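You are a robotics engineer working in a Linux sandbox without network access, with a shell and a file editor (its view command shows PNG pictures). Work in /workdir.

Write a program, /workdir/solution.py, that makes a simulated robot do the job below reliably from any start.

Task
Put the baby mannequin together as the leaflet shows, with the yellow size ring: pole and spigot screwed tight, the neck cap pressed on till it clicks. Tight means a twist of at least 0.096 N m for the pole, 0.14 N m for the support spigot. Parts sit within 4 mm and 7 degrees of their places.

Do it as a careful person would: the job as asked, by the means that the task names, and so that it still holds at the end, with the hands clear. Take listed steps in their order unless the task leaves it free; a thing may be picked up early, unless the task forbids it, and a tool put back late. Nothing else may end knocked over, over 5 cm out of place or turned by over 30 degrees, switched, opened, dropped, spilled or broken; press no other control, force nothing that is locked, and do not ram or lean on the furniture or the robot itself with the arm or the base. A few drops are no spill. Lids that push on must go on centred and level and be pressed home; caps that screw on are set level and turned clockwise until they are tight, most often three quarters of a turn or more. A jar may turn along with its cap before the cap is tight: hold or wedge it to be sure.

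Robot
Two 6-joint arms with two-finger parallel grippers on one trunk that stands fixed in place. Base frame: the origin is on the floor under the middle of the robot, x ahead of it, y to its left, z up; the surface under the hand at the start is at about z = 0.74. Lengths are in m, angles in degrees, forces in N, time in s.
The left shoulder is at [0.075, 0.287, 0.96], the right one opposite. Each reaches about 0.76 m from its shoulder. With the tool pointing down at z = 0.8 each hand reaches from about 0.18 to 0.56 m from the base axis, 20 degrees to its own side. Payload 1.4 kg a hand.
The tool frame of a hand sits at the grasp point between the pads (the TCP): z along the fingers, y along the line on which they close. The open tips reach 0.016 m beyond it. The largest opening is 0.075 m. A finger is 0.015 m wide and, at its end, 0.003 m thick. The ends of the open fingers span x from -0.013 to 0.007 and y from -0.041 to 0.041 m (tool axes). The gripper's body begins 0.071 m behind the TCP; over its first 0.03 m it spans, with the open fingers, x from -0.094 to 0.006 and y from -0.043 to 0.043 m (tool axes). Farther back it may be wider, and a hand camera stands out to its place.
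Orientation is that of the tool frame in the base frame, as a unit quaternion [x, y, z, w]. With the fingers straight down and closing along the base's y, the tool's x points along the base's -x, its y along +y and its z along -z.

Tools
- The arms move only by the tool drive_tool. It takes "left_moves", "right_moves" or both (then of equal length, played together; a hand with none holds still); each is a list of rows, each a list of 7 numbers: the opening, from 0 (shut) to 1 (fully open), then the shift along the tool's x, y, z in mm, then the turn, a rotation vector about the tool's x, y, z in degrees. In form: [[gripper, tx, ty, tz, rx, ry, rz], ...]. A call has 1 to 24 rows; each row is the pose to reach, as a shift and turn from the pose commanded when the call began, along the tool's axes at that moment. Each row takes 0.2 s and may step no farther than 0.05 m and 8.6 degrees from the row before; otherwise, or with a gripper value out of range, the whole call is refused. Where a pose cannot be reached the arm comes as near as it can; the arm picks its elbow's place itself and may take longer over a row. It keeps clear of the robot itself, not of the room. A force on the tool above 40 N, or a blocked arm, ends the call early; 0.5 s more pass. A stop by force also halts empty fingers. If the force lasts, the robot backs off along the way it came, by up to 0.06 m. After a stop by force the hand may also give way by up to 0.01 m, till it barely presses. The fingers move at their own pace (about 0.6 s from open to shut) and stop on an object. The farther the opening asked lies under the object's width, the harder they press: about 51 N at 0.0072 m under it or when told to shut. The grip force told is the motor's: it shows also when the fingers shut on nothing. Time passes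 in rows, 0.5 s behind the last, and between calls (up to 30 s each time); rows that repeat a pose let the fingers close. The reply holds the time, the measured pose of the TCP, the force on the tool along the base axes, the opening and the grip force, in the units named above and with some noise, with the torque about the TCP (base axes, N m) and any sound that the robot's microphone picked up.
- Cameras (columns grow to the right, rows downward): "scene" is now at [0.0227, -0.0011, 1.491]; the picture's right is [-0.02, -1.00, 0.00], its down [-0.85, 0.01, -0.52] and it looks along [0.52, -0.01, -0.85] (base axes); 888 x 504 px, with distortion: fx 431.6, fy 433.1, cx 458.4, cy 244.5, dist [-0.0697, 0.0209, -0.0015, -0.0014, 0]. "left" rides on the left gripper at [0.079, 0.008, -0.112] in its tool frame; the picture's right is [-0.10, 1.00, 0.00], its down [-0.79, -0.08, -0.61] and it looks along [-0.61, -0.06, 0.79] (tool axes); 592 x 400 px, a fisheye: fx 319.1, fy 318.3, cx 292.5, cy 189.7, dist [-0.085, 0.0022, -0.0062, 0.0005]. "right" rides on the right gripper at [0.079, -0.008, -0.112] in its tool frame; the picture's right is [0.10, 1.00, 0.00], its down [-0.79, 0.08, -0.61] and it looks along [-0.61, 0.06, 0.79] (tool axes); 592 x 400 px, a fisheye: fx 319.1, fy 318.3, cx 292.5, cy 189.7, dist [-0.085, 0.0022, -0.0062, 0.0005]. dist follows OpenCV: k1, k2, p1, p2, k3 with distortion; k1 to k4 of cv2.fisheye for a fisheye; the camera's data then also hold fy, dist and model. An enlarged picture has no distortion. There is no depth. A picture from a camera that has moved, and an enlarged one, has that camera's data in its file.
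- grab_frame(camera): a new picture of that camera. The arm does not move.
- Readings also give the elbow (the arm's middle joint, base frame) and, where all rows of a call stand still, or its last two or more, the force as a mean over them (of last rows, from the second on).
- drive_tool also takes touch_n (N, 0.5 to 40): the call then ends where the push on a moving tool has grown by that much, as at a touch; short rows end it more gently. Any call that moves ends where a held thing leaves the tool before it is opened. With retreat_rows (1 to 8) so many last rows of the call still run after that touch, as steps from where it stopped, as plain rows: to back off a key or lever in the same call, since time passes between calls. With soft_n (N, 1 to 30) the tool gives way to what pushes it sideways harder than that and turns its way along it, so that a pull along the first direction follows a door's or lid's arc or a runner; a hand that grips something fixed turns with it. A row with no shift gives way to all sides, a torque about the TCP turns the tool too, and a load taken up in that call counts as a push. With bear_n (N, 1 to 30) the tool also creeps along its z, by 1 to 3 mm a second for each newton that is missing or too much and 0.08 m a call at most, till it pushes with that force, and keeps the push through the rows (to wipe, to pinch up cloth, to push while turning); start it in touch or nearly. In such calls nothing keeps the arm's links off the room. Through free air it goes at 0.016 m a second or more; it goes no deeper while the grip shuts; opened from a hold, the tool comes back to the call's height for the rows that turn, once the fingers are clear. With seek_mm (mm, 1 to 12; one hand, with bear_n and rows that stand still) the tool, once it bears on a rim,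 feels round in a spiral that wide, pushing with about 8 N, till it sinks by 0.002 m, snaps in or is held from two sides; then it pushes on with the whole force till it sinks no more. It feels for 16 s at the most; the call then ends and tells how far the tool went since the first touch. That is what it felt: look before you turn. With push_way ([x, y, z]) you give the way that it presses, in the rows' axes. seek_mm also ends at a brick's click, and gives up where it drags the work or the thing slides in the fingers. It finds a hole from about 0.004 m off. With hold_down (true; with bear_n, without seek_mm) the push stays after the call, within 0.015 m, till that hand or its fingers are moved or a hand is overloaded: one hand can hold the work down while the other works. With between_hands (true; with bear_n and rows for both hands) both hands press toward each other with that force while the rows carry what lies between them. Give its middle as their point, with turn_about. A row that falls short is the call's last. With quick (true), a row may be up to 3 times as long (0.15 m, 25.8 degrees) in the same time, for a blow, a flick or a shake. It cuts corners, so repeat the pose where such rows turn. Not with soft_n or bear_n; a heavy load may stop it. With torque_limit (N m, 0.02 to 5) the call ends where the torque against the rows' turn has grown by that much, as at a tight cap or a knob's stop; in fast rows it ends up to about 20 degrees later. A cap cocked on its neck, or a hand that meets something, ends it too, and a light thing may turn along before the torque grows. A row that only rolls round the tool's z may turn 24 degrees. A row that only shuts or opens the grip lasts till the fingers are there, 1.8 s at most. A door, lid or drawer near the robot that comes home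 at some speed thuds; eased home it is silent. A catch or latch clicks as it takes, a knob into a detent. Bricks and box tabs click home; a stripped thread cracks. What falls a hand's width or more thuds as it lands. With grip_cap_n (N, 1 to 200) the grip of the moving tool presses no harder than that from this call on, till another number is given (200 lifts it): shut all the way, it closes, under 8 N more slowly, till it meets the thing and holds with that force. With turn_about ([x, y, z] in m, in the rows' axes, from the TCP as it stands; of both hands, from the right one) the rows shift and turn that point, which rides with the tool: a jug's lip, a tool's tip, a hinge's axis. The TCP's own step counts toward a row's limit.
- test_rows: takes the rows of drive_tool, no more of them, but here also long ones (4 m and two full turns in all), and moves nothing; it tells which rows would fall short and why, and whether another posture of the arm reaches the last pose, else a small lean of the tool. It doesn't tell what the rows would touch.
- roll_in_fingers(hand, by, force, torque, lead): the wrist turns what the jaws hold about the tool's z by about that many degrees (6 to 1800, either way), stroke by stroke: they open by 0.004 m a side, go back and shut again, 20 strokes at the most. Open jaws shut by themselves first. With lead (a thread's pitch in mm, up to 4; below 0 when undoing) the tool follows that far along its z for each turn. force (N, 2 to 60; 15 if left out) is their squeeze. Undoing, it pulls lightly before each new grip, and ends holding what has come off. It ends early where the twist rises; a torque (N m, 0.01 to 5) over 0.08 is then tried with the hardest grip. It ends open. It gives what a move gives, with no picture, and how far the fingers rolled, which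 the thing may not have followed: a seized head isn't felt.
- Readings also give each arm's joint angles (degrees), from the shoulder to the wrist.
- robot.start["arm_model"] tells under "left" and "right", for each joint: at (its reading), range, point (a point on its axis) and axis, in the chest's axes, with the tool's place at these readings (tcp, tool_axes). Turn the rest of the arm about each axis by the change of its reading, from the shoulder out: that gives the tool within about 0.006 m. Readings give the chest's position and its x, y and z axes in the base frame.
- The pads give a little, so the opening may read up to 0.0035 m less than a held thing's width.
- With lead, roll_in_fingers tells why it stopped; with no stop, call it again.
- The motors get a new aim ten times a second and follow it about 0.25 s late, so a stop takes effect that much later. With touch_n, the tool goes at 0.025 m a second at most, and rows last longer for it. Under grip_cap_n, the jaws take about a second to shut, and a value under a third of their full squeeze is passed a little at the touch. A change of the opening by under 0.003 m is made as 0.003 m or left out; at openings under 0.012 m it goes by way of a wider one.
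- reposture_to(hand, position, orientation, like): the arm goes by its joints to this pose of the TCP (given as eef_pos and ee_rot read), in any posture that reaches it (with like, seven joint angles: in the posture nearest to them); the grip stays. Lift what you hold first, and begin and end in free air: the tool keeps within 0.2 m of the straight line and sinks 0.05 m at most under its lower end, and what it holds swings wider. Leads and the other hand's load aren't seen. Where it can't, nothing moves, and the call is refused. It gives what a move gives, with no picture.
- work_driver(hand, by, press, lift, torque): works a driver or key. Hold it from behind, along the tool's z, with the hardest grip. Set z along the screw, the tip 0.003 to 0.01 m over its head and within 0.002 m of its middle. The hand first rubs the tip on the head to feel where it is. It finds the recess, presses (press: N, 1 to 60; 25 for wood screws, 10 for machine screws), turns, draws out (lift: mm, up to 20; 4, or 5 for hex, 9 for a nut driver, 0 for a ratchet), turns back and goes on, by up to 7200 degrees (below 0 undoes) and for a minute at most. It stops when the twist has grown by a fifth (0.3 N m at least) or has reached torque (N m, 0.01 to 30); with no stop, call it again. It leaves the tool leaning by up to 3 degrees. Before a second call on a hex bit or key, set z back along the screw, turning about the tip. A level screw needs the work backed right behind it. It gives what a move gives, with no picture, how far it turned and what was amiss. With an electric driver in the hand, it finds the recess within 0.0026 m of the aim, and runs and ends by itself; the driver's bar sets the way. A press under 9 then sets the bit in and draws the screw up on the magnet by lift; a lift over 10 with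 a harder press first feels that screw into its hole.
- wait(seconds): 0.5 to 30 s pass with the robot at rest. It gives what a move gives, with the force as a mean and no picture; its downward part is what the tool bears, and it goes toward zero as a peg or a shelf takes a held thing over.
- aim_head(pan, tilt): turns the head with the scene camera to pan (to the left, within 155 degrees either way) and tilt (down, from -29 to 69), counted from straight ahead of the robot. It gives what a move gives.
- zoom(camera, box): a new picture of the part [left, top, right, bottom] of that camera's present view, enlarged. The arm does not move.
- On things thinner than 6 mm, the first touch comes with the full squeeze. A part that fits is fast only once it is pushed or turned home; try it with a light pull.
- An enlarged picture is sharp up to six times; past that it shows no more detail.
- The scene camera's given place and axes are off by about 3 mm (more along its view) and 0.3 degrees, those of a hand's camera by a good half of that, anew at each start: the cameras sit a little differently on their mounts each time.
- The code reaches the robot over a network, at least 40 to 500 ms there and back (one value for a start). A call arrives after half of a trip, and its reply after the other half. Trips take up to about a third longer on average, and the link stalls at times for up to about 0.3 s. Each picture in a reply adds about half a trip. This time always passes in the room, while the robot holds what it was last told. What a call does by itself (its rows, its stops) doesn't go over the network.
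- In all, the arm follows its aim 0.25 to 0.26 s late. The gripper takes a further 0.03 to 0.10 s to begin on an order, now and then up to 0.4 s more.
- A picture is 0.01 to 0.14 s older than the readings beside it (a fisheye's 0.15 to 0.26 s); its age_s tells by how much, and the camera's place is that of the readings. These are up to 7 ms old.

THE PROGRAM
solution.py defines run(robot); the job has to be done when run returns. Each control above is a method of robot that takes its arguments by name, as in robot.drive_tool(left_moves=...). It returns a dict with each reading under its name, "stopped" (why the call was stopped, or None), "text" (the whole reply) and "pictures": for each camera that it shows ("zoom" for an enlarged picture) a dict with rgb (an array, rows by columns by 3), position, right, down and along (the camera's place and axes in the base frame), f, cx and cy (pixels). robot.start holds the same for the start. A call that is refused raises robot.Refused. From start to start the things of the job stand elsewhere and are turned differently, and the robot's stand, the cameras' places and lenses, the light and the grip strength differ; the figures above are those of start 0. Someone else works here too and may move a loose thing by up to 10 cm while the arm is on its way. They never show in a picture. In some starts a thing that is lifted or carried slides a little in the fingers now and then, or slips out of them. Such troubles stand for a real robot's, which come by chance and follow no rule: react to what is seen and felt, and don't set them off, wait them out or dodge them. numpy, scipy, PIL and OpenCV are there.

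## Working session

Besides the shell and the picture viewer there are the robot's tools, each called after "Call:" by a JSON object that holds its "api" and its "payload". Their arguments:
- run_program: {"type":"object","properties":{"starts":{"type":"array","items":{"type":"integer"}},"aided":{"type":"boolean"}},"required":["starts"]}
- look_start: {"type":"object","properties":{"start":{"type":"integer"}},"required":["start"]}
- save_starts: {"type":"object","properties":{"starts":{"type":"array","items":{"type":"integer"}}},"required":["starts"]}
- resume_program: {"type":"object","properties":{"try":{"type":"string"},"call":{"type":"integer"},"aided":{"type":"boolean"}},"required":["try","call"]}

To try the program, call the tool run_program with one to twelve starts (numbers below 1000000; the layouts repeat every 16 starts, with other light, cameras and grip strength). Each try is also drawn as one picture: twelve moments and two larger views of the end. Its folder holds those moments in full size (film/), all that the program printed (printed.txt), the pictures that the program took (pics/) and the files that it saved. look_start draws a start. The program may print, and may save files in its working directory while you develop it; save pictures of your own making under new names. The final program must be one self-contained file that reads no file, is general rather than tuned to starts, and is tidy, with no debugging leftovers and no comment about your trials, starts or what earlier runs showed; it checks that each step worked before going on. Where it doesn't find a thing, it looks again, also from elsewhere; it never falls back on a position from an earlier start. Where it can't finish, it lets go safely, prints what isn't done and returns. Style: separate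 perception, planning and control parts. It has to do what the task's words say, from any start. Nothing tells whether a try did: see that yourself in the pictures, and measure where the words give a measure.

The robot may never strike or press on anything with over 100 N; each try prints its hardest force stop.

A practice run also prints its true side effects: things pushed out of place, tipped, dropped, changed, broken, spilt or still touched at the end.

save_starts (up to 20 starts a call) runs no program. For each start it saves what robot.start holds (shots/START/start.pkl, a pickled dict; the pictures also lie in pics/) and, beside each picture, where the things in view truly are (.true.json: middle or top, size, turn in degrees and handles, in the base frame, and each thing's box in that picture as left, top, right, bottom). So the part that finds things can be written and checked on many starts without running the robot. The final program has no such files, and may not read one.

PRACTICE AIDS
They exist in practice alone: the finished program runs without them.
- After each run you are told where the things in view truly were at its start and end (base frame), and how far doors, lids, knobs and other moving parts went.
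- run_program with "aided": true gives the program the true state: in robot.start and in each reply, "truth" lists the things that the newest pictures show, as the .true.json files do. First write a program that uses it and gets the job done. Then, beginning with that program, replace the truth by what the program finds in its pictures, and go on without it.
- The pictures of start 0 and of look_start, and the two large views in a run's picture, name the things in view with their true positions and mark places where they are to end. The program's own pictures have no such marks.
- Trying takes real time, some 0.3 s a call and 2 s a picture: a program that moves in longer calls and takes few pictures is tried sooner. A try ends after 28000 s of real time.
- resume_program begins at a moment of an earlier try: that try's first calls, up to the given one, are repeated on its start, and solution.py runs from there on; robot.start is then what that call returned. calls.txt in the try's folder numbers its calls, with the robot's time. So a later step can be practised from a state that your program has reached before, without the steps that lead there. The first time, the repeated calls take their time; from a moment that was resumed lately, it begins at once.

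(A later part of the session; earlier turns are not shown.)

```bash
cd /workdir && cat src/47_cell.py src/45_hand.py
```

```text
# ======================================================================================
# Perception: keeping track of the hands and the things
# ======================================================================================

class Sighting:
    """A fit of some things, what is joined to them, and hands to some views. Only adopting it changes them."""

    def __init__(self, cell, views, sought, hands, reach, doubt=0):
        self.hands, self.loose = hands, [b for b in cell.things if any(b in cell.family(body) for body in sought)]
        marks = [b for b in cell.marks() if hands and b not in self.loose]
        self.priors = [hand.prior() for hand in hands]
        self.priors += [Prior(body, body.spread + doubt ** 2 * body.slack()) for body in self.loose]
        self.fit = Fit(views, self.loose + marks, self.priors, cell.things, reach)
        credits = {body: self.fit.credit(body) for body in [*sought, *[None] * bool(hands)]}
        self.credit = min(credits.values())
        self.denied = any(credit < (0.27 if body and cell.holder_of(body) else 0.4) for body, credit in credits.items())
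        report(cell, views, sought, hands, self, doubt)
        self.poses = [prior.frame.T for prior in self.priors]
        for prior in self.priors:
            prior.frame.T = prior.T

    def adopt(self, anyhow=False):
        """Moves the things to where the fit has them, unless the views deny that they are there."""
        if self.denied and not anyhow:
            return False
        for prior, T in zip(self.priors, self.poses):
            prior.frame.T = T
        for hand, prior in zip(self.hands, self.priors):
            hand.learn(prior, self.fit.spread_of(hand.tool))
        for body in self.loose:
            body.surface()
            body.spread = self.fit.spread_of(body) + body.slack() / 36
        return True


class Cell:
    """The robot, its cameras, and what is known about the things before it."""

    WORKPLACE = np.array(list(itertools.product((0.24, 0.85), (-0.58, 0.7), (TABLE_Z, 0.88))))
    LARGE = ("hip", "waist", "chest", "foot", "holder", "board")
    SMALL = ("arm", "arm", "neck", "cap", "yellow", "blue", "cover", "spigot", "pole")

    def __init__(self, robot):
        self.robot = robot
        self.hands = [Hand(name, robot.start) for name in HANDS]
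        self.things = []
        self.head = self.table = None
        self.clicks = 0
        self.lenses = {name: View(picture) for name, picture in robot.start["pictures"].items()}

    def call(self, control, **arguments):
        try:
            reply = getattr(self.robot, control)(**arguments)
        except self.robot.Refused as refusal:
            raise Trouble(f"{control} was refused: {refusal}") from refusal
        for hand in self.hands:
            hand.read(reply)
        self.clicks += "click" in reply["text"] or "snap" in reply["text"]
        return reply

    def named(self, name):
        return [body for body in self.things if body.name == name]

    def mounted(self, name):
        return [body for body in self.named(name) if body.chain()[-1] in self.named("foot")]

    def family(self, body):
        return [b for b in self.things if b.chain()[-1] is body.chain()[-1]]

    def missing(self):
        return list((Counter(self.LARGE + self.SMALL) - Counter(b.name for b in self.things)).elements())

    def forget(self, body):
        self.things = [b for b in self.things if b is not body]
        for hand in self.hands:
            hand.load = None if hand.load is body else hand.load

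    def other(self, hand):
        return self.hands[1 - self.hands.index(hand)]

    def holder_of(self, body):
        return next((hand for hand in self.hands if hand.tool in body.chain()), None)

    def marks(self):
        """The things that stand firm at well-known places."""
        return [b for b in self.things if b.name not in LYING + ("leaflet",) and not self.holder_of(b)]

    def view(self, hand=None, point=None, span=None):
        """A picture by a hand's camera or the head's; enlarged if a point and its span are given."""
        camera = hand.name if hand else "scene"
        lens = self.lenses[camera]
        lens.T, lens.parent = (hand.mount, hand.tool) if hand else (np.eye(4), self.head)
        if point is None:
            picture = self.robot.grab_frame(camera=camera)["pictures"][camera]
        else:
            half = np.clip(span / 2 * lens.f[0] / norm(point - lens.eye()), 42, 150)
            half = half * (np.ones(2) if hand else lens.size / lens.size[1])
            middle = np.clip(lens.project(point), half, lens.size - half)
            frame = np.r_[middle - half, middle + half].astype(int).tolist()
            picture = self.robot.zoom(camera=camera, box=frame)["pictures"]["zoom"]
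        view = View(picture, lens.T, lens.parent)
        view.screens = [body for h in self.hands for body in h.bodies()
                        if not (h is hand and (body is h.camera or body.name == "link"))]
        return view

    def views_of(self, body, hand):
        return [self.view(hand), self.view(None, body.middle(), 2.5 * body.shape.radius + 0.05)]

    def overview(self, f=1400.0):
        """A sharp view of the whole workplace by the head's camera."""
        view = self.view()
        pixels = view.project(self.WORKPLACE)
        size = (0.93 * view.size * view.f[0] / f).astype(int)
        low, high = np.maximum(pixels.min(0), 0), np.minimum(pixels.max(0), view.size) - size
        corners = [np.linspace(a, b, int((b - a) / (0.85 * n)) + 2).astype(int) for a, b, n in zip(low, high, size)]
        boxes = [np.r_[corner, corner + size].tolist() for corner in itertools.product(*corners)]
        view.sharpen(self.WORKPLACE, [self.robot.zoom(camera="scene", box=b)["pictures"]["zoom"] for b in boxes], f)
        return view

    def survey(self):
        """Maps the table, finds the things on it, and from their sizes how the head's camera sits."""
        self.head = Frame(View.told(self.robot.grab_frame(camera="scene")["pictures"]["scene"]))
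        plain, view = self.view(), self.overview()
        self.table = Table(plain)
        search = Search([plain], self.table, [])
        search.gather(["leaflet"], 0.3)
        search = Search([view], self.table, search.known)
        search.gather(self.LARGE, 0.35)
        self.things = search.known
        marks = self.marks()
        for body in marks:
            body.loosen((10, 10, 0.05), (0.02, 0.02, 3))
        priors = [Prior(self.head, np.r_[4 * MM, 4 * MM, 8 * MM, np.full(3, 0.35 * DEG)])]
        Fit([view], marks, priors + [Prior(b, b.spread) for b in marks], self.things, 4 * MM)
        for body in marks:
            body.spread = body.slack() / 16
        self.table.mark_clutter(Evidence(view, self.table, self.things))
        self.seek([view])
        return view.freeze()

    def seek(self, views):
        """Finds those of the missing things that the views show; gives the spots where the rest may lie."""
        search = Search(views, self.table, self.things)
        search.gather(self.missing())
        note("  seek", len(views), [truth(self, b) for b in search.known[len(self.things):]])
        self.things = search.known
        return self.table.hideouts(search)

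    def sight(self, views, sought, hands, reach):
        """Fits the things near their places, and where that is not convincing, farther off too."""
        near = Sighting(self, views, sought, hands, reach)
        if near.credit >= 0.45:
            return near
        wide = Sighting(self, views, sought, hands, reach + 9 * MM, 3)
        return wide if wide.credit > near.credit + 0.04 else near

    def observe(self, views, sought, hands=(), reach=5 * MM):
        """Takes in what the views show of some things and hands; changes nothing if the things are not there."""
        return self.sight(views, sought, hands, reach).adopt()

    def confirm(self, views, sought, hands=(), reach=5 * MM):
        if not self.observe(views, sought, hands, reach):
            raise Trouble(f"the {' or the '.join(body.name for body in sought)} is not where it was")

    def align(self, views, body, host, places, hand):
        """Tells whether the views show a part in one of these poses on a host, or just above or below it."""
        root, before = host.chain()[-1], (body.parent, body.T, body.spread)
        free, bound = self.sight(views, [body, root], [hand], 5 * MM), []
        for T in places:
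            body.parent, body.T = host, T
            body.spread = 2 * body.slack() + body.leeway((0, 0, 3), (0, 0, 1))
            bound.append(Sighting(self, views, [body, root], [hand], 4 * MM))
        best = max(bound, key=lambda sighting: sighting.fit.credit(body))
        note("  align", free.fit.credit(body), [sighting.fit.credit(body) for sighting in bound])
        if best.fit.credit(body) > max(0.8 * free.fit.credit(body), 0.27):
            return best.adopt(True)
        body.parent, body.T, body.spread = before
        free.adopt()
        return False

    def strays(self, view):
        """The things on the table that a view does not show at their places."""
        return [body for body in self.things if body.parent is None and body.name != "leaflet"
                and not self.observe([view], [body], reach=4 * MM)]

    def fallen(self, view):
        """Takes off the mannequin each part that a view shows on the table instead of on it."""
        for body in [b for b in self.things if isinstance(b.parent, Body)]:
            if body in self.things and Sighting(self, [view], [body], (), 4 * MM).denied:
                others = [b for b in self.things if body not in b.chain()]
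                if not Search([view], self.table, self.things).gather([body.name], 0.6):
                    self.things = others

    def trace(self, root, views):
        """Follows a thing that carries others to where it has been shoved."""
        family, before = self.family(root), root.T
        search = Search(views, self.table, [b for b in self.things if b not in family])
        moves = poses(np.eye(3), np.mgrid[-0.14:0.14:0.007, -0.14:0.14:0.007, 0:1].reshape(3, -1).T)
        worth = sum(search.weigh(b.shape, moves @ b.world())[0] * b.shape.areas.sum() for b in family)
        root.T = moves[worth.argmax()] @ before
        root.unsettle(3)
        if not self.observe(views, [root], reach=10 * MM):
            root.T = before

    def reconsider(self, body, views):
        """Searches anew for a thing whose outline misleads; tells whether it lies much otherwise than thought."""
        search, T = Search(views, self.table, [b for b in self.things if b is not body]), body.world()
        guesses = [T, T @ turn(EX * np.pi, body.shape.centre)] + search.guesses(body.name, True)
        offers = [search.judge(body.name, guess, True) for guess in guesses]
        worth, sure, _, best = max(offers, key=lambda offer: offer[0])
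        axes = (0, 2) if body.name in SYMMETRY else (2,)
        same = [offer[0] for offer in offers if norm(offer[3].middle() - body.middle()) < 4 * MM
                and all(angle(offer[3].T[:3, k], T[:3, k]) < 12 * DEG for k in axes)]
        note("  reconsider", [round(o[0], 2) for o in offers], sure, same, truth(self, body), truth(self, best))
        if sure > 0.5 and worth > 1.12 * max(same, default=0):
            body.T, body.spread = best.T, best.spread
            return True
        return False

    def locate(self, hand):
        """Finds where a hand truly is from its camera's view of the things, and gives that view."""
        view, marks, prior = self.view(hand), self.marks(), hand.prior()
        Fit([view], marks, [prior], self.things, float(np.clip(2.5 * hand.doubt(), 4 * MM, 40 * MM)), 60)
        fit = Fit([view], marks, [prior], self.things, 3 * MM, 100)
        share, amount = fit.support()
        note("  locate", hand.name, share, amount, prior.miss() * 1e3)
        if share < 0.55 or amount < 60:
            hand.tool.T = prior.T
        else:
            hand.learn(prior, fit.spread_of(hand.tool))
        return view.freeze()

    def find_mount(self, hand):
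        """Finds how the camera sits on the hand from its view of the fingers."""
        view = self.view(hand)
        view.screens = [hand.palm]
        fit = Fit([view], hand.fingers, [Prior(view, np.repeat([1.7 * MM, 0.17 * DEG], 3))], (), 6 * MM, 200)
        if fit.support()[0] > 0.55:
            hand.mount = view.T
        return fit.support()[0] > 0.55

# ======================================================================================
# Perception: where a hand truly is
# ======================================================================================

def balls(*rows):
    return np.array(rows, float).reshape(-1, 4) * MM


def chain_of_balls(a, b, radius, count):
    return balls(*[(*p, radius) for p in np.linspace(a, b, count)])


# Balls (x, y, z, radius) that cover the links, the gripper's body and one finger.
LINK_BALLS = {1: chain_of_balls((20, 0, 100), (20, 0, 264), 48, 4),
              2: chain_of_balls((-40, 0, 290), (-40, 0, 509), 42, 7),
              3: balls((-40, 0, 545, 38), (-40, 0, 583, 38), (-70, 0, 583, 38), (-100, 0, 583, 38))}
CAMERA_CORNERS = apply(pose(rot(EY * -37.7 * DEG), (85, 0, -120.5)),
                       list(itertools.product((-5.5, 5.5), (-13, 0, 13), (-4.5, 4.5))))
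PALM_BALLS = np.r_[balls(*[(x, y, -88, 19) for x in (-77, -44, -11) for y in (-27, 0, 27)]),
                   balls((-44, 0, -115, 36), (-44, 0, -145, 36), *[(*p, 7) for p in CAMERA_CORNERS]),
                   chain_of_balls((0, 0, -130), (64, 0, -123), 13, 5)]
FINGER_BALLS = np.concatenate([chain_of_balls((low + r, r, z), (6.5 - r, r, z), r, count)
                               for z, low, r, count in ((14, -5, 1.8, 3), (9, -9.5, 2, 4), (3, -14, 2.3, 4),
                                                        (-4, -19, 2.7, 4), (-12, -25, 3.4, 4),
                                                        (-22, -32, 4.5, 4), (-33, -40, 6, 4),
                                                        (-46, -56, 8.5, 4), (-62, -94, 12, 5))])
FINGERS = {side: finger(side) for side in (1, -1)}
PALM = Shape(box(BLACK, (-94, 12), (-62, 62), (-100, -55)),
             rod(BLACK, [(38, -200), (38, -100)], sides=12, at=shift(EX * -44 * MM)))
CAMERA = Shape(box(BLACK, (62, 96), (-24, 24), (-130, -94)), box(BLACK, (-10, 62), (-14, 14), (-142, -114)))
LINKS = {1: Shape(rod(OTHER, [(50, 0), (50, 310)], sides=10, at=shift(EX * 20 * MM))),
         2: Shape(rod(OTHER, [(46, 250), (46, 550)], sides=10, at=shift(EX * -40 * MM))),
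         3: Shape(box(OTHER, (-130, 0), (-40, 40), (509, 622)))}
OPEN = 0.075


def cover_balls(shape, T):
    """Balls that cover a shape's surface, in the frame where it has the pose T."""
    spacing = np.sqrt(shape.areas.sum() / 160)
    points = apply(T, cloud(shape, spacing))
    return np.c_[points, np.full(len(points), 0.3 * spacing)]


def tool_balls(opening):
    side = FINGER_BALLS + (0, min(opening, OPEN) / 2, 0, 0)
    return np.r_[PALM_BALLS, side, side * (1, -1, 1, 1)]


class Hand:
    """An arm's readings, and a running estimate of how the true arm differs from them.

    The differences are: an offset of each joint, a shift and turn of the shoulder, the joints'
    give under weight, their backlash, a shift of the tool, and a rest that fades with travel.
    """
    OFFSET, SHOULDER, GIVE, LASH, TOOL, REST = (slice(6 * i, 6 * i + 6) for i in range(6))
    USUAL = np.r_[0, 0.008, -0.005, 0.045, 0, 0, 0.011, 0, -0.003, 0, -0.018, 0,
                  0, 0.001, 0.001, 0.011, 0.011, 0, -0.0023, -0.0015, 0, -0.0013, -0.002, -0.0015,
                  np.zeros(12)]
    SPREAD = np.r_[0.015, 0.018, 0.02, 0.035, 0.035, 0.04, 0.008, 0.005, 0.005, 0.005, 0.008, 0.004,
                   1e-6, 0.001, 0.002, 0.008, 0.008, 1e-6, [0.001] * 6,
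                   [0.0007] * 3, [0.003] * 3, [0.001] * 3, [0.003] * 3]

    def __init__(self, name, start):
        self.name, self.side = name, 1 if name == "left" else -1
        self.linkage = Linkage(self.side, start["arm_model"][name]["range"])
        self.shoulder = shift(np.round(start["chest position"], 3) + (0.06, 0.3 * self.side, 0))
        self.errors, self.covariance = self.USUAL.copy(), np.diag(self.SPREAD ** 2)
        self.q, self.lash, self.load = None, np.zeros(6), None
        self.tool = Frame(np.eye(4))
        self.fingers = [Body("finger", FINGERS[side], np.eye(4), self.tool) for side in (1, -1)]
        self.palm = Body("palm", PALM, np.eye(4), self.tool)
        self.camera = Body("camera", CAMERA, np.eye(4), self.tool)
        self.links = {i: Body("link", shape, np.eye(4)) for i, shape in LINKS.items()}
        self.read(start)
        self.mount = inv(self.told(self.q)) @ View.told(start["pictures"][name])

    def told(self, q):
        """The tool's pose as the motors give it."""
        return self.shoulder @ self.linkage.forward(q)

    def read(self, reply):
        """Takes in a reply, merging its joint angles and its tool pose."""
        q = np.radians(np.delete(reply[self.name + "_joint angles"], 2))
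        T, J = self.told(q), self.linkage.jacobian(q)
        R = Rotation.from_quat(reply[self.name + "_ee_rot"]).as_matrix()
        miss = np.r_[reply[self.name + "_eef_pos"] - T[:3, 3], rotvec(R @ T[:3, :3].T)]
        weights = np.repeat([0.12 * MM, 0.06 * DEG], 3) ** -2.0
        q += np.linalg.solve((J.T * weights) @ J + np.eye(6) / (0.06 * DEG) ** 2, J.T @ (weights * miss))
        if self.q is not None:
            step = q - self.q
            self.lash = np.clip(self.lash + step / (0.15 * DEG), -1, 1)
            fade = np.ones(len(self.errors))
            fade[self.REST] = np.exp(-max(np.abs(step).max() - 0.1 * DEG, 0) / 0.5)
            self.errors *= fade
            self.covariance = self.covariance * np.outer(fade, fade) + np.diag((1 - fade ** 2) * self.SPREAD ** 2)
        self.q, self.width = q, reply[self.name + "_width"]
        self.squeeze = reply[self.name + "_finger_force"]
        self.force = np.array(reply.get(self.name + "_mean force", reply[self.name + "_force"]))
        self._place()

    def _place(self):
        self.tool.T = self.true(self.q)
        for body, side in zip(self.fingers, (1, -1)):
            body.T = shift(EY * side * self.width / 2)
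        frames = self.linkage.frames(self.actual())
        for i, body in self.links.items():
            body.T = self.base() @ frames[i]

    def bodies(self):
        return [*self.fingers, self.palm, self.camera, *self.links.values()]

    def base(self):
        return self.shoulder @ untwist(self.errors[self.SHOULDER])

    def bias(self, q):
        """The true joint angles less the read ones."""
        e = self.errors
        return e[self.OFFSET] + e[self.GIVE] * self.torque(q) + e[self.LASH] * self.lash

    def torque(self, q):
        return self.linkage.weight(q) + self.load_torque(q)

    def load_torque(self, q):
        """What the weight of the thing held puts on the joints."""
        if self.load is None:
            return np.zeros(6)
        lever = self.linkage.forward(q)[:3, :3] @ apply(inv(self.tool.T), self.load.middle())
        weight = -9.81 * MASSES[self.load.name] * UP
        return self.linkage.jacobian(q).T @ np.r_[weight, np.cross(lever, weight)]

    def jacobian(self, point, actual=None):
        """How a point of the tool shifts, and how the tool turns, with each joint."""
        actual = self.actual() if actual is None else actual
        J = self.linkage.jacobian(actual)
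        J[:3] += np.cross(J[3:].T, self.linkage.forward(actual)[:3, :3] @ np.asarray(point, float)).T
        return np.kron(np.eye(2), self.base()[:3, :3]) @ J

    def true(self, q):
        e = self.errors
        return self.base() @ self.linkage.forward(q + self.bias(q)) @ untwist(e[self.TOOL] + e[self.REST])

    def rough(self, T):
        """The true joint angles for true tool poses."""
        return self.linkage.inverse(inv(self.base()) @ T)

    def solve(self, T):
        """The readings at which the tool truly has this pose; at a joint's end it leans, but keeps its place."""
        e, linkage = self.errors, self.linkage
        actual = self.rough(T @ inv(untwist(e[self.TOOL] + e[self.REST])))
        if self.margin(actual) < -6 * DEG:
            raise Trouble("a pose is out of reach")
        q = self.reading(actual)
        beyond = q.clip(linkage.low + DEG, linkage.high - DEG) - q
        if beyond.any():
            J = self.jacobian(np.zeros(3) if self.load is None else self.load.T[:3, 3], actual)
            A = J / np.repeat([MM, 3 * DEG], 3)[:, None]
            beyond[beyond == 0] = np.linalg.lstsq(A[:, beyond == 0], -A @ beyond, rcond=None)[0]
        return q + beyond

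    def reading(self, actual):
        return actual - self.bias(actual - self.bias(actual))

    def margin(self, actual):
        return self.linkage.margin(actual - self.errors[self.OFFSET])

    def _sensitivity(self):
        """How the tool's pose, along its own axes, depends on the differences."""
        actual, base = self.actual(), np.eye(6)
        T = self.linkage.forward(actual)
        J = self.linkage.jacobian(actual)
        base[:3, 3:] = np.cross(np.eye(3), T[:3, 3]).T
        into_tool = np.kron(np.eye(2), T[:3, :3].T)
        return np.c_[into_tool @ np.c_[J, base, J * self.torque(self.q), J * self.lash], np.eye(6), np.eye(6)]

    def prior(self):
        G = self._sensitivity()
        return Prior(self.tool, G @ self.covariance @ G.T + np.diag(np.repeat([0.2 * MM, 0.04 * DEG], 3) ** 2))

    def learn(self, prior, spread):
        """Takes in the pose, and its covariance, that a fit has given the tool."""
        gain = self.covariance @ self._sensitivity().T @ prior.information
        self.errors = self.errors + gain @ prior.miss()
        self.covariance = self.covariance - gain @ (np.linalg.inv(prior.information) - spread) @ gain.T
        self._place()

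    def doubt(self):
        """How far off the estimate of the grasp point may be."""
        G = self._sensitivity()[:3]
        return np.sqrt(np.trace(G @ self.covariance @ G.T))

    def actual(self):
        return self.q + self.bias(self.q)

    def cargo(self, opening):
        """The balls that cover the tool, so far open, and what it holds."""
        if self.load is None:
            return tool_balls(opening)
        return np.r_[tool_balls(self.width), cover_balls(self.load.shape, self.load.T)]

    def balls(self, actual, on_tool):
        """The centres of the balls that cover the arm at true joint angles, and their radii."""
        frames = self.linkage.frames(actual)
        sets = [(frames[i], b) for i, b in LINK_BALLS.items()] + [(frames[5] @ self.linkage.tool, on_tool)]
        centres = [b[:, :3] @ np.swapaxes(T[..., :3, :3], -1, -2) + T[..., None, :3, 3] for T, b in sets]
        return apply(self.base(), np.concatenate(centres, -2)), np.concatenate([b[:, 3] for _, b in sets])
```

```bash
cd /workdir && cat src/50_room.py src/52_grasps.py src/53_joints.py; cat dev/show.sh; cat dev/harness.py
```

```text
# ======================================================================================
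# Planning: clearance and paths
# ======================================================================================

AROUND = unit([way for way in itertools.product((-1, 0, 1), repeat=3) if any(way)])


class Room:
    """What one arm has to keep clear of: the table, the things, the other arm and the stand."""
    FAR = 0.04
    STAND = np.array([0.16, 0.92])

    def __init__(self, hand, table, bodies, other=None):
        self.hand, self.table, self.other = hand, table, other
        self.heights = table.unknown_heights()
        points = [apply(b.world(), cloud(b.shape)) for b in bodies] + [np.zeros((1, 3))]
        self.tree = cKDTree(np.concatenate(points), balanced_tree=False)

    def gaps(self, actual, on_tool):
        """For each posture, the least gap to the table, and that to anything else."""
        centres, radii = self.hand.balls(actual, on_tool)
        x, y, z = np.moveaxis(centres, -1, 0)
        gaps = np.full(x.shape, self.FAR)
        for chosen in (radii < 0.015, radii >= 0.015):
            reach = self.FAR + radii[chosen].max()
            gaps[..., chosen] = self.tree.query(centres[..., chosen, :], distance_upper_bound=reach)[0]
        gaps = np.minimum(gaps, z - self.heights[self.table.index(centres)])
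        stand = np.minimum(np.maximum(x - self.STAND[0], z - self.STAND[1]), np.hypot(x, y) - 0.12)
        stand[..., :len(LINK_BALLS[1])] = np.inf
        gaps = np.minimum(gaps, stand)
        if self.other is not None:
            near = (np.abs(centres - self.other[:, :3].mean(0)) < np.ptp(self.other[:, :3], axis=0) + 0.1).all(-1)
            gaps[near] = np.minimum(gaps[near], (cdist(centres[near], self.other[:, :3]) - self.other[:, 3]).min(1))
        return (z - radii).min(-1) - TABLE_Z, np.minimum((gaps - radii).min(-1), self.FAR)

    def gap(self, actual, on_tool):
        return np.minimum(*self.gaps(actual, on_tool))

    def way_out(self, move, opening):
        """The straight move, as like this one as may be, on which the tool keeps clear of things."""
        hand = self.hand
        ways = unit(np.concatenate([[unit(move)]] + [unit(move) + share * AROUND for share in (0.35, 0.9, 2.5)]))
        moves = np.concatenate([ways * norm(move) * share for share in (1, 0.5)])
        actual = hand.rough(poses(np.eye(3), moves[:, None] * np.linspace(0, 1, 8)[1:, None]) @ hand.tool.T)
        usable = hand.margin(actual).min(1) > min(hand.margin(hand.actual()) - 0.5 * DEG, 0)
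        if not usable.any():
            return np.zeros(3)
        moves, gaps = moves[usable], self.gap(actual[usable], hand.cargo(opening)) / MM
        worth = gaps.min(1).clip(None, 2) + gaps.clip(None, 8).mean(1) / 3 + 5 * moves @ move / (move @ move)
        return moves[worth.argmax()]


class Route:
    """Finds an arm's way to a true posture, by two trees that grow toward each other.

    The gap to be kept narrows toward both ends. A load stays over the table, a bulky one upright.
    """
    LEVERS = np.array([0.5, 0.5, 0.45, 0.25, 0.2, 0.15])
    STRIDE = 0.1

    def __init__(self, room, goal, opening):
        self.room, self.hand, self.random = room, room.hand, np.random.default_rng(0)
        self.ends, self.on_tool = np.array([self.hand.actual(), goal]), self.hand.cargo(opening)
        self.end_gaps = room.gap(self.ends, self.on_tool) - 1.5 * MM
        self.bulky = self.hand.load is not None and self.hand.load.shape.radius > 0.085
        self.wanted = self.steepness = None

    def find(self):
        """True postures along the way, the closer together the nearer they are to things."""
        for self.wanted, self.steepness, effort in ((0.02, 0.3, 400), (0.012, 0.25, 700), (0.006, 0.15, 1500),
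                                                    (0.004, 0.03, 1500)):
            path = self.ends if self.passable(*self.ends) else self.search(effort)
            if path is not None:
                return np.concatenate([self.paced(a, b) for a, b in itertools.pairwise(self.shorten(path))])
        raise Trouble("found no free way for the arm")

    def length(self, a, b):
        return norm((a - b) * self.LEVERS)

    def between(self, a, b):
        return np.linspace(a, b, int(self.length(a, b) / (0.4 * self.wanted + 0.004)) + 2)

    def tools(self, actual):
        return self.hand.base() @ self.hand.linkage.forward(actual)

    def free(self, way):
        travel, load = self.length(way[:, None], self.ends), self.hand.load
        need = np.maximum(self.end_gaps + 7 * self.wanted * travel,
                          np.minimum(self.end_gaps + self.steepness * travel, 2 * MM))
        free = self.room.gap(way, self.on_tool) >= np.minimum(need.min(1), self.wanted)
        if load is not None:
            T, table = self.tools(np.r_[way, self.ends]) @ load.T, self.room.table
            inside, rise = table.inside[table.index(T[:, :3, 3])], T[:, 2, 2]
            free &= inside[:-2] > min(*inside[-2:], 0.05) - 0.01
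            free &= (rise[:-2] > min(*rise[-2:], np.cos(12 * DEG)) - 0.01) | (not self.bulky)
        return free

    def passable(self, a, b):
        way = self.between(a, b)[:0:-1]
        return all(self.free(way[k::4]).all() for k in range(min(4, len(way))))

    def exits(self, end):
        """Postures straight up from an end, or back along its tool, or both; one list for each way."""
        T = self.tools(end)
        ways = unit([UP, -T[:3, 2], UP - T[:3, 2], UP - T[:3, 2] * (2, 2, 0)])
        return self.hand.rough(poses(np.eye(3), ways[:, None] * np.array([0.02, 0.04, 0.08, 0.14])[:, None]) @ T)

    def stations(self, count):
        """Postures scattered about the way, near its ends, and anywhere before the robot."""
        random, (A, B), size = self.random, self.tools(self.ends), 12 * count
        t = random.uniform(-0.3, 1.3, size).clip(0, 1)[:, None]
        near = random.choice([0.25, 0.6, 1.0, 1.5], size)[:, None]
        R = A[:3, :3] @ Rotation.from_rotvec(t * rotvec(A[:3, :3].T @ B[:3, :3])).as_matrix()
        turns = random.normal(0, 0.45, (size, 3)) * near * (not self.bulky, not self.bulky, 1)
        p = A[:3, 3] + t * (B - A)[:3, 3] + near * random.uniform((-0.2, -0.15, -0.08), (0.1, 0.15, 0.3), (size, 3))
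        actual = self.hand.rough(poses(Rotation.from_rotvec(turns).as_matrix() @ R, p))
        if not self.bulky:
            actual[::8] = random.uniform((-70, -40, 30, -80, 20, -110), (90, 70, 150, 85, 160, 110),
                                         actual[::8].shape) * DEG
        return actual[self.hand.margin(actual) > 3 * DEG][:count]

    def grow(self, tree, target):
        """Adds to a tree one stride toward the target, if there is room for it."""
        nodes, parents = tree
        lengths = self.length(np.array(nodes), target)
        i = lengths.argmin()
        way = self.between(nodes[i], nodes[i] + (target - nodes[i]) * min(self.STRIDE / (lengths[i] + 1e-9), 1))[1:]
        count = np.r_[self.free(way), False].argmin()
        if count >= min(len(way), 2):
            nodes.append(way[count - 1])
            parents.append(i)
        return count == len(way)

    def search(self, effort):
        trees = [([end], [0]) for end in self.ends]
        for (nodes, parents), end in zip(trees, self.ends):
            for line in self.exits(end):
                last = 0
                for q in itertools.takewhile(lambda q: self.hand.margin(q) > 2 * DEG, line):
                    if not self.passable(nodes[last], q):
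                        break
                    nodes.append(q)
                    parents.append(last)
                    last = len(nodes) - 1
        for k, station in enumerate(self.stations(effort)):
            one, other = trees[k % 2], trees[1 - k % 2]
            size = len(one[0])
            self.grow(one, station)
            while len(one[0]) > size and self.grow(other, one[0][-1]):
                if self.length(other[0][-1], one[0][-1]) < 1e-6:
                    return self.branch(*trees[0])[::-1] + self.branch(*trees[1])[1:]
        return None

    @staticmethod
    def branch(nodes, parents):
        path = [len(nodes) - 1]
        while path[-1]:
            path.append(parents[path[-1]])
        return [nodes[i] for i in path]

    def shorten(self, path):
        for _ in range(2 if len(path) > 2 else 0):
            marks = [path[0]] + [q for a, b in itertools.pairwise(path) for q in np.linspace(a, b, 4)[1:]]
            path, i = [marks[0]], 0
            while i < len(marks) - 1:
                i = next((k for k in range(len(marks) - 1, i + 1, -1) if self.passable(marks[i], marks[k])), i + 1)
                path.append(marks[i])
            path = path[::-1]
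        return path

    def paced(self, a, b):
        way = self.between(a, b)
        gaps = minimum_filter1d(self.room.gap(way, self.on_tool), 5)
        rows = np.cumsum(self.length(way[1], way[0]) / (gaps.clip(2 * MM) + 8 * MM))
        shares = np.interp(np.linspace(rows[0], rows[-1], int(rows[-1] - rows[0]) + 2), rows, np.linspace(0, 1, len(way)))
        return a + shares[1:, None] * (b - a)

# ======================================================================================
# Planning: how the parts can lie and be held
# ======================================================================================

def spins(count):
    return poses(rotations(UP, np.arange(count) * 2 * np.pi / count), np.zeros(3))


CORNER = np.array([FINGER[-1, 2], 0, FINGER[-1, 0]]) * MM


class Grasps:
    """Tool poses in a part's frame, each with its width and cost, and the part's symmetry."""
    SPARE = 10 * MM
    BACKS = np.array([0, 0.015, 0.045])

    def __init__(self, name, symmetry, rows):
        tree = cKDTree(cloud(SHAPES[name]))

        def fits(T, width, _):
            tool = tool_balls(width + self.SPARE)
            centres = apply(T, tool[:, :3] - self.BACKS[:, None, None] * UP)
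            return (tree.query(centres, distance_upper_bound=0.04)[0] - tool[:, 3]).min() > MM

        self.T, self.width, self.cost = (np.array(column) for column in zip(*[r for r in rows if fits(*r)]))
        self.opening = np.minimum(self.width + self.SPARE, OPEN)
        self.spins = spins(symmetry)

    def including(self, T, width):
        """The same with one more grasp at the end."""
        more = copy.copy(self)
        more.T, more.width, more.cost = np.r_[self.T, [T]], np.r_[self.width, width], np.r_[self.cost, 0]
        more.opening = np.minimum(more.width + self.SPARE, OPEN)
        return more


def grasp(azimuth, tilt, point, beyond, width, cost, sideways=False, at=np.eye(4)):
    """The fingers lean so about a point of the part, and end so far below it or beside it (mm)."""
    R = leaning(azimuth * DEG, tilt * DEG)
    way = (np.sign(tilt) * heading(azimuth * DEG) if sideways else -UP) @ R
    depth = ((FINGER[-3:, 1:3] * way[0] + FINGER[-3:, :1] * way[2]).max() + way[0] - beyond) / way[2]
    T = at @ pose(R, np.array(point) * MM) @ shift((MM, 0, -np.clip(depth, 3, 14) * MM))
    return T, width * MM, cost


def round_grasps(width, height, beyond, tilts, azimuths=(0,)):
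    return [grasp(azimuth, tilt, (0, 0, height), beyond, width, (tilt / 60) ** 2)
            for azimuth in azimuths for tilt in tilts]


def far_grasps(width, height, shorts, tilts=(41, 44, 47, 50, 53)):
    """For a part at arm's length: the fingers' lower corners at this height, and so far short of its middle."""
    return [(pose(leaning(0, tilt * DEG), np.array([-short, 0, height]) * MM) @ shift(-CORNER), width * MM,
             (tilt / 60) ** 2 + 1 + max(short + 2, 0) / 4) for tilt in tilts for short in shorts]


def side_grasps(width, height, sizes, cost=0.0):
    return [grasp(0, tilt, (0, 0, height), beyond, width, ((size - 45) / 60) ** 2 + cost + shallow, True)
            for size in sizes for tilt in (size, -size) for beyond, shallow in ((width / 2 - 2, 0), (4, 1))]


def rod_grasps(width, length, butt):
    """From the top or the side near the top end; else by the butt, or between the two ends."""
    across = [pose(rot(EX * way * np.pi / 2), UP * length / 2 * MM) for way in (1, -1)]
    return (round_grasps(width, 38, 12, (0, 15, 30))
            + side_grasps(width, 36, (45, 52, 60, 70, 80, 90, 100, 110, 120, 135))
            + side_grasps(butt, 12, (45, 60, 90, 120, 135), 1.0)
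            + [(T @ shift((MM, 0, -depth * MM)), length * MM, 2.0 + depth / 20) for T in across for depth in (10, 12.5)])


def tenon_grasps(z):
    return [grasp(azimuth, tilt, (0, 0, z + 13), 9.5, width, (tilt / 70) ** 2)
            for azimuth, width in ((0, 28), (90, 50)) for tilt in range(-60, 61, 5)]


def limb_grasps():
    rows = []
    for z, cost in ((10, 1), (-10, 0), (-40, 0), (-70, 0), (-92, 1)):
        x, a, b = (np.interp(z, LIMB[:, 3], column) for column in LIMB[:, :3].T)
        at = pose(rot(EY * -15 * DEG), (x * MM, 0, z * MM))
        rows += [grasp(roll, tilt, (0, 0, 0), beyond, 2 * np.hypot(a * np.sin(roll * DEG), b * np.cos(roll * DEG)),
                       ((size - 90) / 70) ** 2 + cost + shallow, True, at)
                 for roll in range(0, 360, 15) for size in range(36, 145, 18) for tilt in (size, -size)
                 for beyond, shallow in ((9, 0), (4, 1.5))]
    return rows


GRASPS = {name: Grasps(name, symmetry, rows) for name, symmetry, rows in (
    ("foot", 24, round_grasps(23.6, 19, 7, range(-30, 46, 15))),
    ("cover", 24, round_grasps(54, 7, 5.5, (-45, -30, -15, 0, 15, 30, 38)) + far_grasps(54, 2, (-2, 4, 9))),
    ("yellow", 24, round_grasps(34, 11, 7.5, (-45, -30, -15, 0, 15, 30, 38, 45)) + far_grasps(34, 6, (-2, 3, 7))),
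    ("pole", 24, rod_grasps(18, 66, 18)),
    ("spigot", 24, rod_grasps(20, 54, 26.8)),
    ("hip", 2, tenon_grasps(110.3)),
    ("waist", 2, tenon_grasps(70.3)),
    ("chest", 2, round_grasps(29.8, 127, 9, range(-60, 66, 5), range(0, 180, 15))),
    ("arm", 1, limb_grasps()),
    ("neck", 24, round_grasps(54, 22, 11, range(-60, 66, 5)) + far_grasps(54, 22, (-2, 4, 9), range(44, 60, 3))),
    ("cap", 24, round_grasps(24, 21, 8.5, range(-60, 66, 5)) + far_grasps(24, 16, (0, 4), range(44, 60, 3))))}

# ======================================================================================
# Planning: how the parts go together
# ======================================================================================

class Joint:
    """A part goes straight down onto its host: heights in mm, in the host's frame.

    mouth is where the two first meet, lip the height of that spot on the part, seat the height
    of the part's origin when it is home, and bite how deep it must be to count as entered.
    """

    def __init__(self, host, mouth, seat, bite, within, lip=0.0, ways=0, force=4.0, aside=0.0, hook=(0, 0)):
        self.host, self.ways, self.force = host, ways, force
        self.tilt, self.offset = hook[0] * DEG, hook[1] * MM
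        self.bite, self.within = bite * MM, within * MM
        self.lip = np.array([0, 0, lip]) * MM
        self.seat = shift(np.array([aside, 0, seat]) * MM)
        self.travel = (mouth - seat - lip) * MM
        self.rise = self.travel + (lip + 20) * MM


JOINTS = {
    "cover": Joint("foot", 22, 10, 4, 0.5, hook=(9, 1.8)),
    "pole": Joint("foot", 33, 27, 3, 0.4, force=2.5),
    "yellow": Joint("pole", 55, 0, 4, 0.5, force=2.5, hook=(10, 1.8)),
    "spigot": Joint("pole", 66, 60, 3, 0.4, force=2.5),
    "hip": Joint("spigot", 54, -20, 7, 0.8, lip=40),
    "waist": Joint("hip", 134.3, 110.3, 7, 0.8, ways=2),
    "chest": Joint("waist", 94.3, 70.3, 7, 0.8, ways=2),
    "arm": Joint("chest", 85, 54, 7, 0.3, ways=2, aside=76.3, force=6, hook=(-7, 2.0)),
    "neck": Joint("chest", 137, 115.3, 6.5, 0.7),
    "cap": Joint("neck", 43, 34, 2.5, 0.4),
}
ORDER = tuple(JOINTS)
# For the screwed parts: the twist that counts as tight (N m), and the height at which they are turned.
THREADS = {"pole": (0.096, 42 * MM), "spigot": (0.14, 13 * MM)}
PITCH, TURNS = 1.25 * MM, 4


def seats(name, host):
    """The poses in which a part is home on its host; the hip is to face the robot."""
    T = host.world() @ (spins(2) if name == "arm" else spins(1)) @ JOINTS[name].seat
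    return poses(rot(UP * np.pi / 2), T[:, :3, 3]) if name == "hip" else T
#!/bin/bash
# dev/show.sh RUN_startS from to [all]: log lines between call numbers
python - "$@" <<'PY'
import sys,re
d,a,b=sys.argv[1],int(sys.argv[2]),int(sys.argv[3]);full=len(sys.argv)>4;n=0
for l in open(f'/workdir/runs/{d}/out.txt'):
    m=re.search(r'@(\d+)',l)
    if m: n=int(m.group(1))
    if a<=n<=b and 'stops so far' not in l[:26] and 'locate' not in l and (full or not re.match(r'    @\d+ look all',l)) and 'reconsider' not in l[:12] or a<=n<=b and full and 'reconsider' in l:
        l=re.sub(r' +',' ',l.rstrip());l=l.replace('[ ','[').replace(' ]',']')
        if 'File "' in l: l='  TB '+' '.join(re.findall(r'in (\w+)',l))
        if not full: l=re.sub(r' <foot [^>]*>','',l)
        print(l[:230])
PY

# ---------------------------------------------------------------- dev harness
import pickle, os, time, sys, traceback
from PIL import Image
np.set_printoptions(precision=2, suppress=True, linewidth=170)
NAMES={'mannequin foot':'foot','cover ring':'cover','yellow size ring':'yellow','hip piece':'hip','waist piece':'waist','chest piece':'chest','neck piece':'neck','mannequin arm':'arm','pole':'pole','support spigot':'spigot','neck cap':'cap','peg board':'board','arm holder':'holder','blue size ring':'blue'}
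_out=open('out.txt','w');_print=print;START=int(os.getcwd().split('start')[-1]) if 'start' in os.getcwd() else -1
def _r(x): return round(float(x),2) if isinstance(x,(float,np.floating)) else type(x)(_r(y) for y in x) if isinstance(x,(list,tuple)) else x
def note(*a): _print(*[_r(x) for x in a],file=_out,flush=True)
def print(*a):
    note('PRINT',*a)
    if a[0].startswith(('Not done','The mannequin is','Cannot')): _print(*a)
class Spy:
    def __init__(s,robot): s.r=robot;s.start=robot.start;s.Refused=robot.Refused;s.n=0;s.troubles=0;s.log=[];s.truth=robot.start.get('truth');s.last=robot.start;s.spent={};s.t0=time.time();s.time=0
    def __getattr__(s,k):
        def f(**a):
            t=time.time();r=getattr(s.r,k)(**a);s.n+=1;s.last=r;u=s.spent.setdefault(k,[0,0]);u[0]+=1;u[1]+=time.time()-t;s.time=r.get('time',s.time)
            if r.get('truth') and r.get('pictures'): s.truth=r['truth']+[t for t in s.truth or [] if t['name'] not in [u['name'] for u in r['truth']]]
            s.log.append((s.n,k,a,{x:y for x,y in r.items() if x not in('pictures','truth')}));return r
        return f
_vi=View.__init__
def _keep(self,picture,*a): _vi(self,picture,*a);self.rgb=picture['rgb']
View.__init__=_keep
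def rgb_of(v):
    w,b,g=cv2.split(v.tones)[:3];m=b-g/3;return (np.exp(cv2.merge([m+w/2,m+g,m-w/2]))-10).clip(0,255).astype(np.uint8)
def draw(view,fit=None,bodies=()):
    big=view.rgb.shape[:2]!=view.tones.shape[:2];img=rgb_of(view) if big else view.rgb.copy()
    es=[e for e in fit.edges if e.view is view] if fit else [Edges(view,b,list(bodies),.002,300) for b in bodies]
    for e in es:
        if not e.count: continue
        P=view.project(apply(e.body.world(),e.local));fo=e.found if fit else np.ones(len(P))
        for p,f in zip(P,fo): cv2.circle(img,tuple(int(x) for x in p*16),14,(0,255,0) if f>.4 else (255,0,0),-1,cv2.LINE_AA,4)
    return img
def sheet(name,imgs):
    im=Image.new('RGB',(sum(i.shape[1] for i in imgs),max(i.shape[0] for i in imgs)));x=0
    for i in imgs: im.paste(Image.fromarray(i),(x,0));x+=i.shape[1]
    im.save(name+'.jpg',quality=85)
def truth(cell,b):
    ts=[t for t in cell.robot.truth or [] if NAMES.get(t['name'])==b.name]
    if not ts: return f'<{b.name} {np.round(b.middle()*1e3).astype(int)} t{np.degrees(angle(b.world()[:3,2],UP)):.0f}>'
    t=min(ts,key=lambda t:norm(t['centre']-b.middle()))
    return f"<{b.name} {np.round(np.array(t['centre'])*1e3).astype(int)} y{t['yaw']:.0f} t{t['tilt']} err {np.round((b.middle()-t['centre'])/MM,1)} t{np.degrees(angle(b.world()[:3,2],UP)):.0f}>"
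def mark(body,*a): body.marks=a
def report(cell,views,sought,hands,sg,scale):
    bad,priors,fit=sg.denied,sg.priors,sg.fit
    if hands or bad or scale:
        moved={id(p.frame):p.miss() for p in priors}
        note(f'    @{cell.robot.n} look{"*" if scale else ""}{" DENIED" if bad else ""} all {fit.support()[0]:.2f}',*[f'{h.name[0]}{norm(moved[id(h.tool)][:3])/MM:.1f}' for h in hands],
             *[f"{b.name} {[round(float(fit.support(b,v)[0]),2) for v in views]} n{fit.support(b)[1]:.0f} d{norm(moved[id(b)][:3])/MM:.1f}/{norm(moved[id(b)][3:])/DEG:.1f} {truth(cell,b)}" for b in sought])
        sheet(f'{cell.robot.n:04d}_{"_".join(b.name for b in sought)}{"_wide" if scale else ""}',[draw(v,fit) for v in views])
def heard(r):
    s=' | '.join(l for l in r['text'].split('\n') if not any(l.startswith(k) for k in("stops so far","left_","right_",'chest','head','time','truth','left joints','right joints')))[:400]
    if s.strip(): note('    HEARD',s)
def gaps(ins,what):
    g=ins.gap()/MM;note(f'  @{ins.cell.robot.n} {what}',np.array([g@ins.side,g@ins.across,g[2]]),f'of {ins.joint.travel/MM:.0f}',ins.hand.force)
def planned(cell,body,plan):
    note(f'plan {body.name} @{cell.robot.n} cpu{time.process_time():.0f}',plan.cost,[f'{h.hand.name[0]} w{h.width/MM:.0f} t{np.degrees(angle((body.world()@h.T)[:3,2],-UP)):.0f}' for h in plan.holds],plan.final,plan.goal is not None and (plan.goal[:3,3]/MM).astype(int))
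def save_state(job,name):
    c=job.cell;fr={id(h.tool):h.name for h in c.hands};fr.update({id(b):i for i,b in enumerate(c.things)})
    d=dict(n=c.robot.n,head=c.head.T,things=[(b.name,b.T,b.spread,fr.get(id(b.parent)),b in job.tight) for b in c.things],table={k:v for k,v in vars(c.table).items() if k!='points'},tried=[(h.name,T) for h,T in job.planner.tried],
      hands=[({k:getattr(h,k) for k in('errors','covariance','lash','mount','q','width')},fr.get(id(h.load)),{k:v for k,v in vars(job.handling.drives[h]).items() if k not in('cell','hand')}) for h in c.hands])
    pickle.dump(d,open(name+'.pkl','wb'))
def stage(job,step):
    r=job.cell.robot;name=step if isinstance(step,str) else f'{step[0]}{step[1]}'
    if name=='trouble': note(*traceback.format_exc().split('\n')[-12:-1:2])
    note(f'===== {name} @{r.n} sim {r.time:.0f} real {time.time()-r.t0:.0f} cpu {time.process_time():.0f}');save_state(job,f'state_{r.n:04d}_{name}')
    r.troubles+=name=='trouble'
    if r.troubles>MAX_TROUBLES or time.time()-r.t0>MAX_MINUTES*60: raise Enough()
class Enough(Exception): pass
MAX_TROUBLES,MAX_MINUTES=5,65
def restore(job,d,now=None):
    c=job.cell;c.head=Frame(d['head']);c.things=[Body(n,SHAPES[n],T) for n,T,*_ in d['things']];c.table=t=Table.__new__(Table);vars(t).update(d['table'])
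    t.points=np.dstack([np.moveaxis(np.indices(t.SIZE),0,-1)*t.CELL+t.CORNER,np.full(t.SIZE,TABLE_Z)])
    fr={h.name:h.tool for h in c.hands};fr.update(dict(enumerate(c.things)))
    for b,(_,_,sp,par,tight) in zip(c.things,d['things']): b.spread=sp;b.parent=fr.get(par);job.tight+=[b]*tight
    job.planner.tried=[(c.hands[HANDS.index(n)],T) for n,T in d['tried']]
    for h,(v,load,dr) in zip(c.hands,d['hands']):
        vars(h).update(v);h.load=fr.get(load);vars(job.handling.drives[h]).update(dr);h._place()
        if now: h.read(now)
def finish(r):
    pickle.dump(r.log,open('log.pkl','wb'));import resource
    note('END sim',r.time,'real',round(time.time()-r.t0),'cpu',round(time.process_time()),'MB',resource.getrusage(0).ru_maxrss//1024,{k:(n,round(t)) for k,(n,t) in r.spent.items()})
_run=run;RESUME=None
def run(robot):
    spy=Spy(robot)
    if RESUME:
        d=pickle.load(open(RESUME,'rb'));now=spy.start;spy.start=pickle.load(open(os.path.dirname(RESUME)+'/start.pkl','rb'));spy.n=d['n'];Assembly.survey=lambda job: restore(job,d,now)
    pickle.dump(spy.start,open('start.pkl','wb'))
    try: _run(spy)
    except Enough: note('ABORTED');_print('ABORTED')
    except Exception as e: note(traceback.format_exc());_print('CRASH',repr(e))
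    finally: finish(spy)
```

```bash
cd /workdir && dev/show.sh 033_start71 0 125 all | cut -c1-260; ls runs/033_start71 | head -80; ls runs/033_start71/film
```

```text
 seek 1 ['<yellow [739 -131 749] y28 t0 err [4.5 5.3 0.] t0>', '<neck [470 -293 761] y-149 t0 err [3.4 4. 0.5] t0>', '<blue [522 -140 749] y-90 t0 err [3.2 4.2 0.] t0>', '<cap [567 -229 753] y102 t0 err [3.7 4.5 0.5] t0>', '<arm [
 seek 9 ['<arm [555 -28 764] y28 t102 err [3.7 4.5 0.7] t100>', '<spigot [456 -130 752] y-81 t95 err [2.9 4.3 0.8] t94>', '<arm [640 26 764] y-96 t95 err [2.8 6.5 0.5] t95>', '<pole [391 188 749] y-110 t90 err [1.6 5.3 0.2] t91>']
===== cover1 @40 sim 76 real 264 cpu 53
plan foot @47 cpu54 0.28 ['l w24 t30'] True [485 139 741]
 @50 look all 0.75 l4.5 foot [0.77, 0.82] n173 d0.5/0.7 <foot [559 179 756] y86 t0 err [2.3 5.6 0.3] t0>
 @53 look all 0.74 l1.7 foot [0.77, 0.82] n157 d0.2/0.1 <foot [559 179 756] y86 t0 err [2.3 5.5 0.4] t0>
 trimmed [0.88 -0.66 -0.41 1.1 3.38 -1.56]
 width 23.6 23.6 52.3
 @59 look all 0.71 l2.3 foot [0.73, 0.59] n127 d1.4/3.4 <foot [536 184 765] y86 t2 err [1.7 6. -1.2] t2>
plan foot @59 cpu57 0.01 ['l w26 t24'] True [485 139 741]
 @62 look all 0.72 l1.2 foot [0.72, 0.66] n133 d7.0/4.3 <foot [464 141 766] y72 t1 err [2.3 4.8 -0.9] t1>
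 put down [1.79 17.87 -1.81 61.97 -5.08 -1.05]
 @70 look all 0.77 l1.1 foot [0.78, 0.84] n191 d2.5/0.2 <foot [469 141 756] y72 t0 err [2. 5.5 -0.1] t0>
plan cover @70 cpu61 3.1 ['r w54 t30'] True [470 146 750]
 @75 look all 0.64 r3.7 cover [0.73, 0.69] n151 d0.2/1.0 <cover [422 -192 746] y153 t0 err [3.1 4.2 -0.1] t0>
 @78 look all 0.61 r1.3 cover [0.77, 0.66] n116 d0.1/0.1 <cover [422 -192 746] y153 t0 err [3. 4.2 0.] t0>
 trimmed [0.42 0.63 -0.72 2.07 0.25 1.93]
 width 52.8 54.0 51.5
 @84 look all 0.68 r0.6 cover [0.77, 0.72] n108 d0.6/0.7 <cover [424 -191 787] y153 t1 err [3.4 4.1 0.] t1>
plan cover @84 cpu64 2.5 ['r w55 t31'] True [470 146 750]
 @89 look all 0.73 r2.0 cover [0.81, 0.72, 0.87] n194 d0.7/0.8 <cover [468 150 790] y139 t1 err [1.4 5. 1.3] t1> foot [0.82, 0.54, 0.79] n109 d0.7/0.6 <foot [469 141 756] y72 t0 err [1.5 5.2 0.4] t0>
 @93 look all 0.72 r1.3 cover [0.81, 0.7] n170 d0.2/0.1 <cover [470 142 777] y139 t9 err [1.4 3.8 0.9] t9> foot [0.8, 0.53] n59 d0.4/0.3 <foot [469 141 756] y72 t0 err [1.3 4.8 0.6] t0>
 @93 hover [-1.74 0.77 9.87] of 12 [1.1 0.7 -0.9]
 @97 look all 0.72 r0.6 cover [0.81, 0.68] n169 d0.1/0.1 <cover [470 142 777] y139 t9 err [1.2 3.9 1.] t10> foot [0.8, 0.44] n58 d0.3/0.1 <foot [469 141 756] y72 t0 err [1.2 4.6 0.6] t0>
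 @97 hover [-1.94 0.38 9.95] of 12 [-0.8 0.7 -1.]
 @100 look all 0.72 r1.5 cover [0.8, 0.69] n168 d0.0/0.0 <cover [468 143 777] y139 t9 err [1.6 3.9 0.9] t10> foot [0.82, 0.51] n62 d0.3/0.3 <foot [469 141 756] y72 t0 err [1.3 4.4 0.6] t0>
 @100 hover [-1.77 -1.3 9.87] of 12 [-0.2 0.8 -1.]
 @109 lowered [0.94 -1.05 -7.63] of 12 [-0.5 -1.1 0.]
 @111 slid 0 [0.02 -0.72 -12.32] of 12 [-6. -6.2 1.3]
 @115 look all 0.73 r1.0 cover [0.81, 0.61, 0.79] n163 d0.2/0.7 <cover [469 142 756] y138 t1 err [1.9 4.6 1.] t0> foot [0.79, 0.57, 0.84] n147 d1.2/0.7 <foot [469 141 756] y72 t0 err [1.9 5.3 0.3] t0>
 @115 look all 0.73 r1.0 cover [0.8, 0.62, 0.81] n162 d0.3/0.4 <cover [469 142 756] y138 t1 err [1.9 4.6 1.] t0> foot [0.79, 0.61, 0.83] n308 d1.2/1.4 <foot [469 141 756] y72 t0 err [1.9 5.3 0.3] t0>
 align 0.71 [0.71]
 @115 seen True [-0.16 -0.18 -10.83] of 12 [-1.1 0.4 -0.6]
 @119 look all 0.77 r1.4 cover [0.79, 0.87] n89 d1.0/1.2 <cover [469 142 756] y138 t0 err [2. 4.5 0.7] t1> foot [0.81, 0.85] n240 d0.4/1.3 <foot [469 141 756] y72 t0 err [1.9 5.3 0.3] t0>
 @119 look all 0.77 r1.5 cover [0.79, 0.87] n89 d1.0/0.9 <cover [469 142 756] y138 t0 err [1.9 4.4 0.8] t1> foot [0.81, 0.85] n241 d0.4/1.1 <foot [469 141 756] y72 t0 err [1.9 5.3 0.3] t0>
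 align 0.81 [0.81]
 seat True 1.0 0.92 <cover [469 142 756] y138 t0 err [1.9 4.4 1.1] t1> <foot [469 141 756] y72 t0 err [1.9 5.3 0.6] t0>
===== pole1 @119 sim 213 real 464 cpu 71
0050_foot.jpg
0053_foot.jpg
0059_foot.jpg
0062_foot.jpg
0070_foot.jpg
0075_cover.jpg
0078_cover.jpg
0084_cover.jpg
0089_cover_foot.jpg
0093_cover_foot.jpg
0097_cover_foot.jpg
0100_cover_foot.jpg
0115_cover_foot.jpg
0119_cover_foot.jpg
0128_neck.jpg
0128_neck_wide.jpg
0128_pole.jpg
0128_pole_wide.jpg
0141_neck.jpg
0141_neck_wide.jpg
0141_pole.jpg
0141_pole_wide.jpg
calls.txt
film
film.png
log.pkl
out.txt
pics
printed.txt
solution.py
start.pkl
state_0040_cover1.pkl
state_0119_pole1.pkl
state_0162_pole1.pkl
state_0162_trouble.pkl
state_0202_pole1.pkl
state_0202_trouble.pkl
state_0247_pole1.pkl
state_0247_trouble.pkl
state_0292_pole1.pkl
state_0292_trouble.pkl
state_0339_pole1.pkl
state_0339_trouble.pkl
state_0386_trouble.pkl
00_0s.png
01_42s.png
02_111s.png
03_156s.png
04_222s.png
05_291s.png
06_374s.png
07_477s.png
08_603s.png
09_678s.png
10_719s.png
11_833s.png
```

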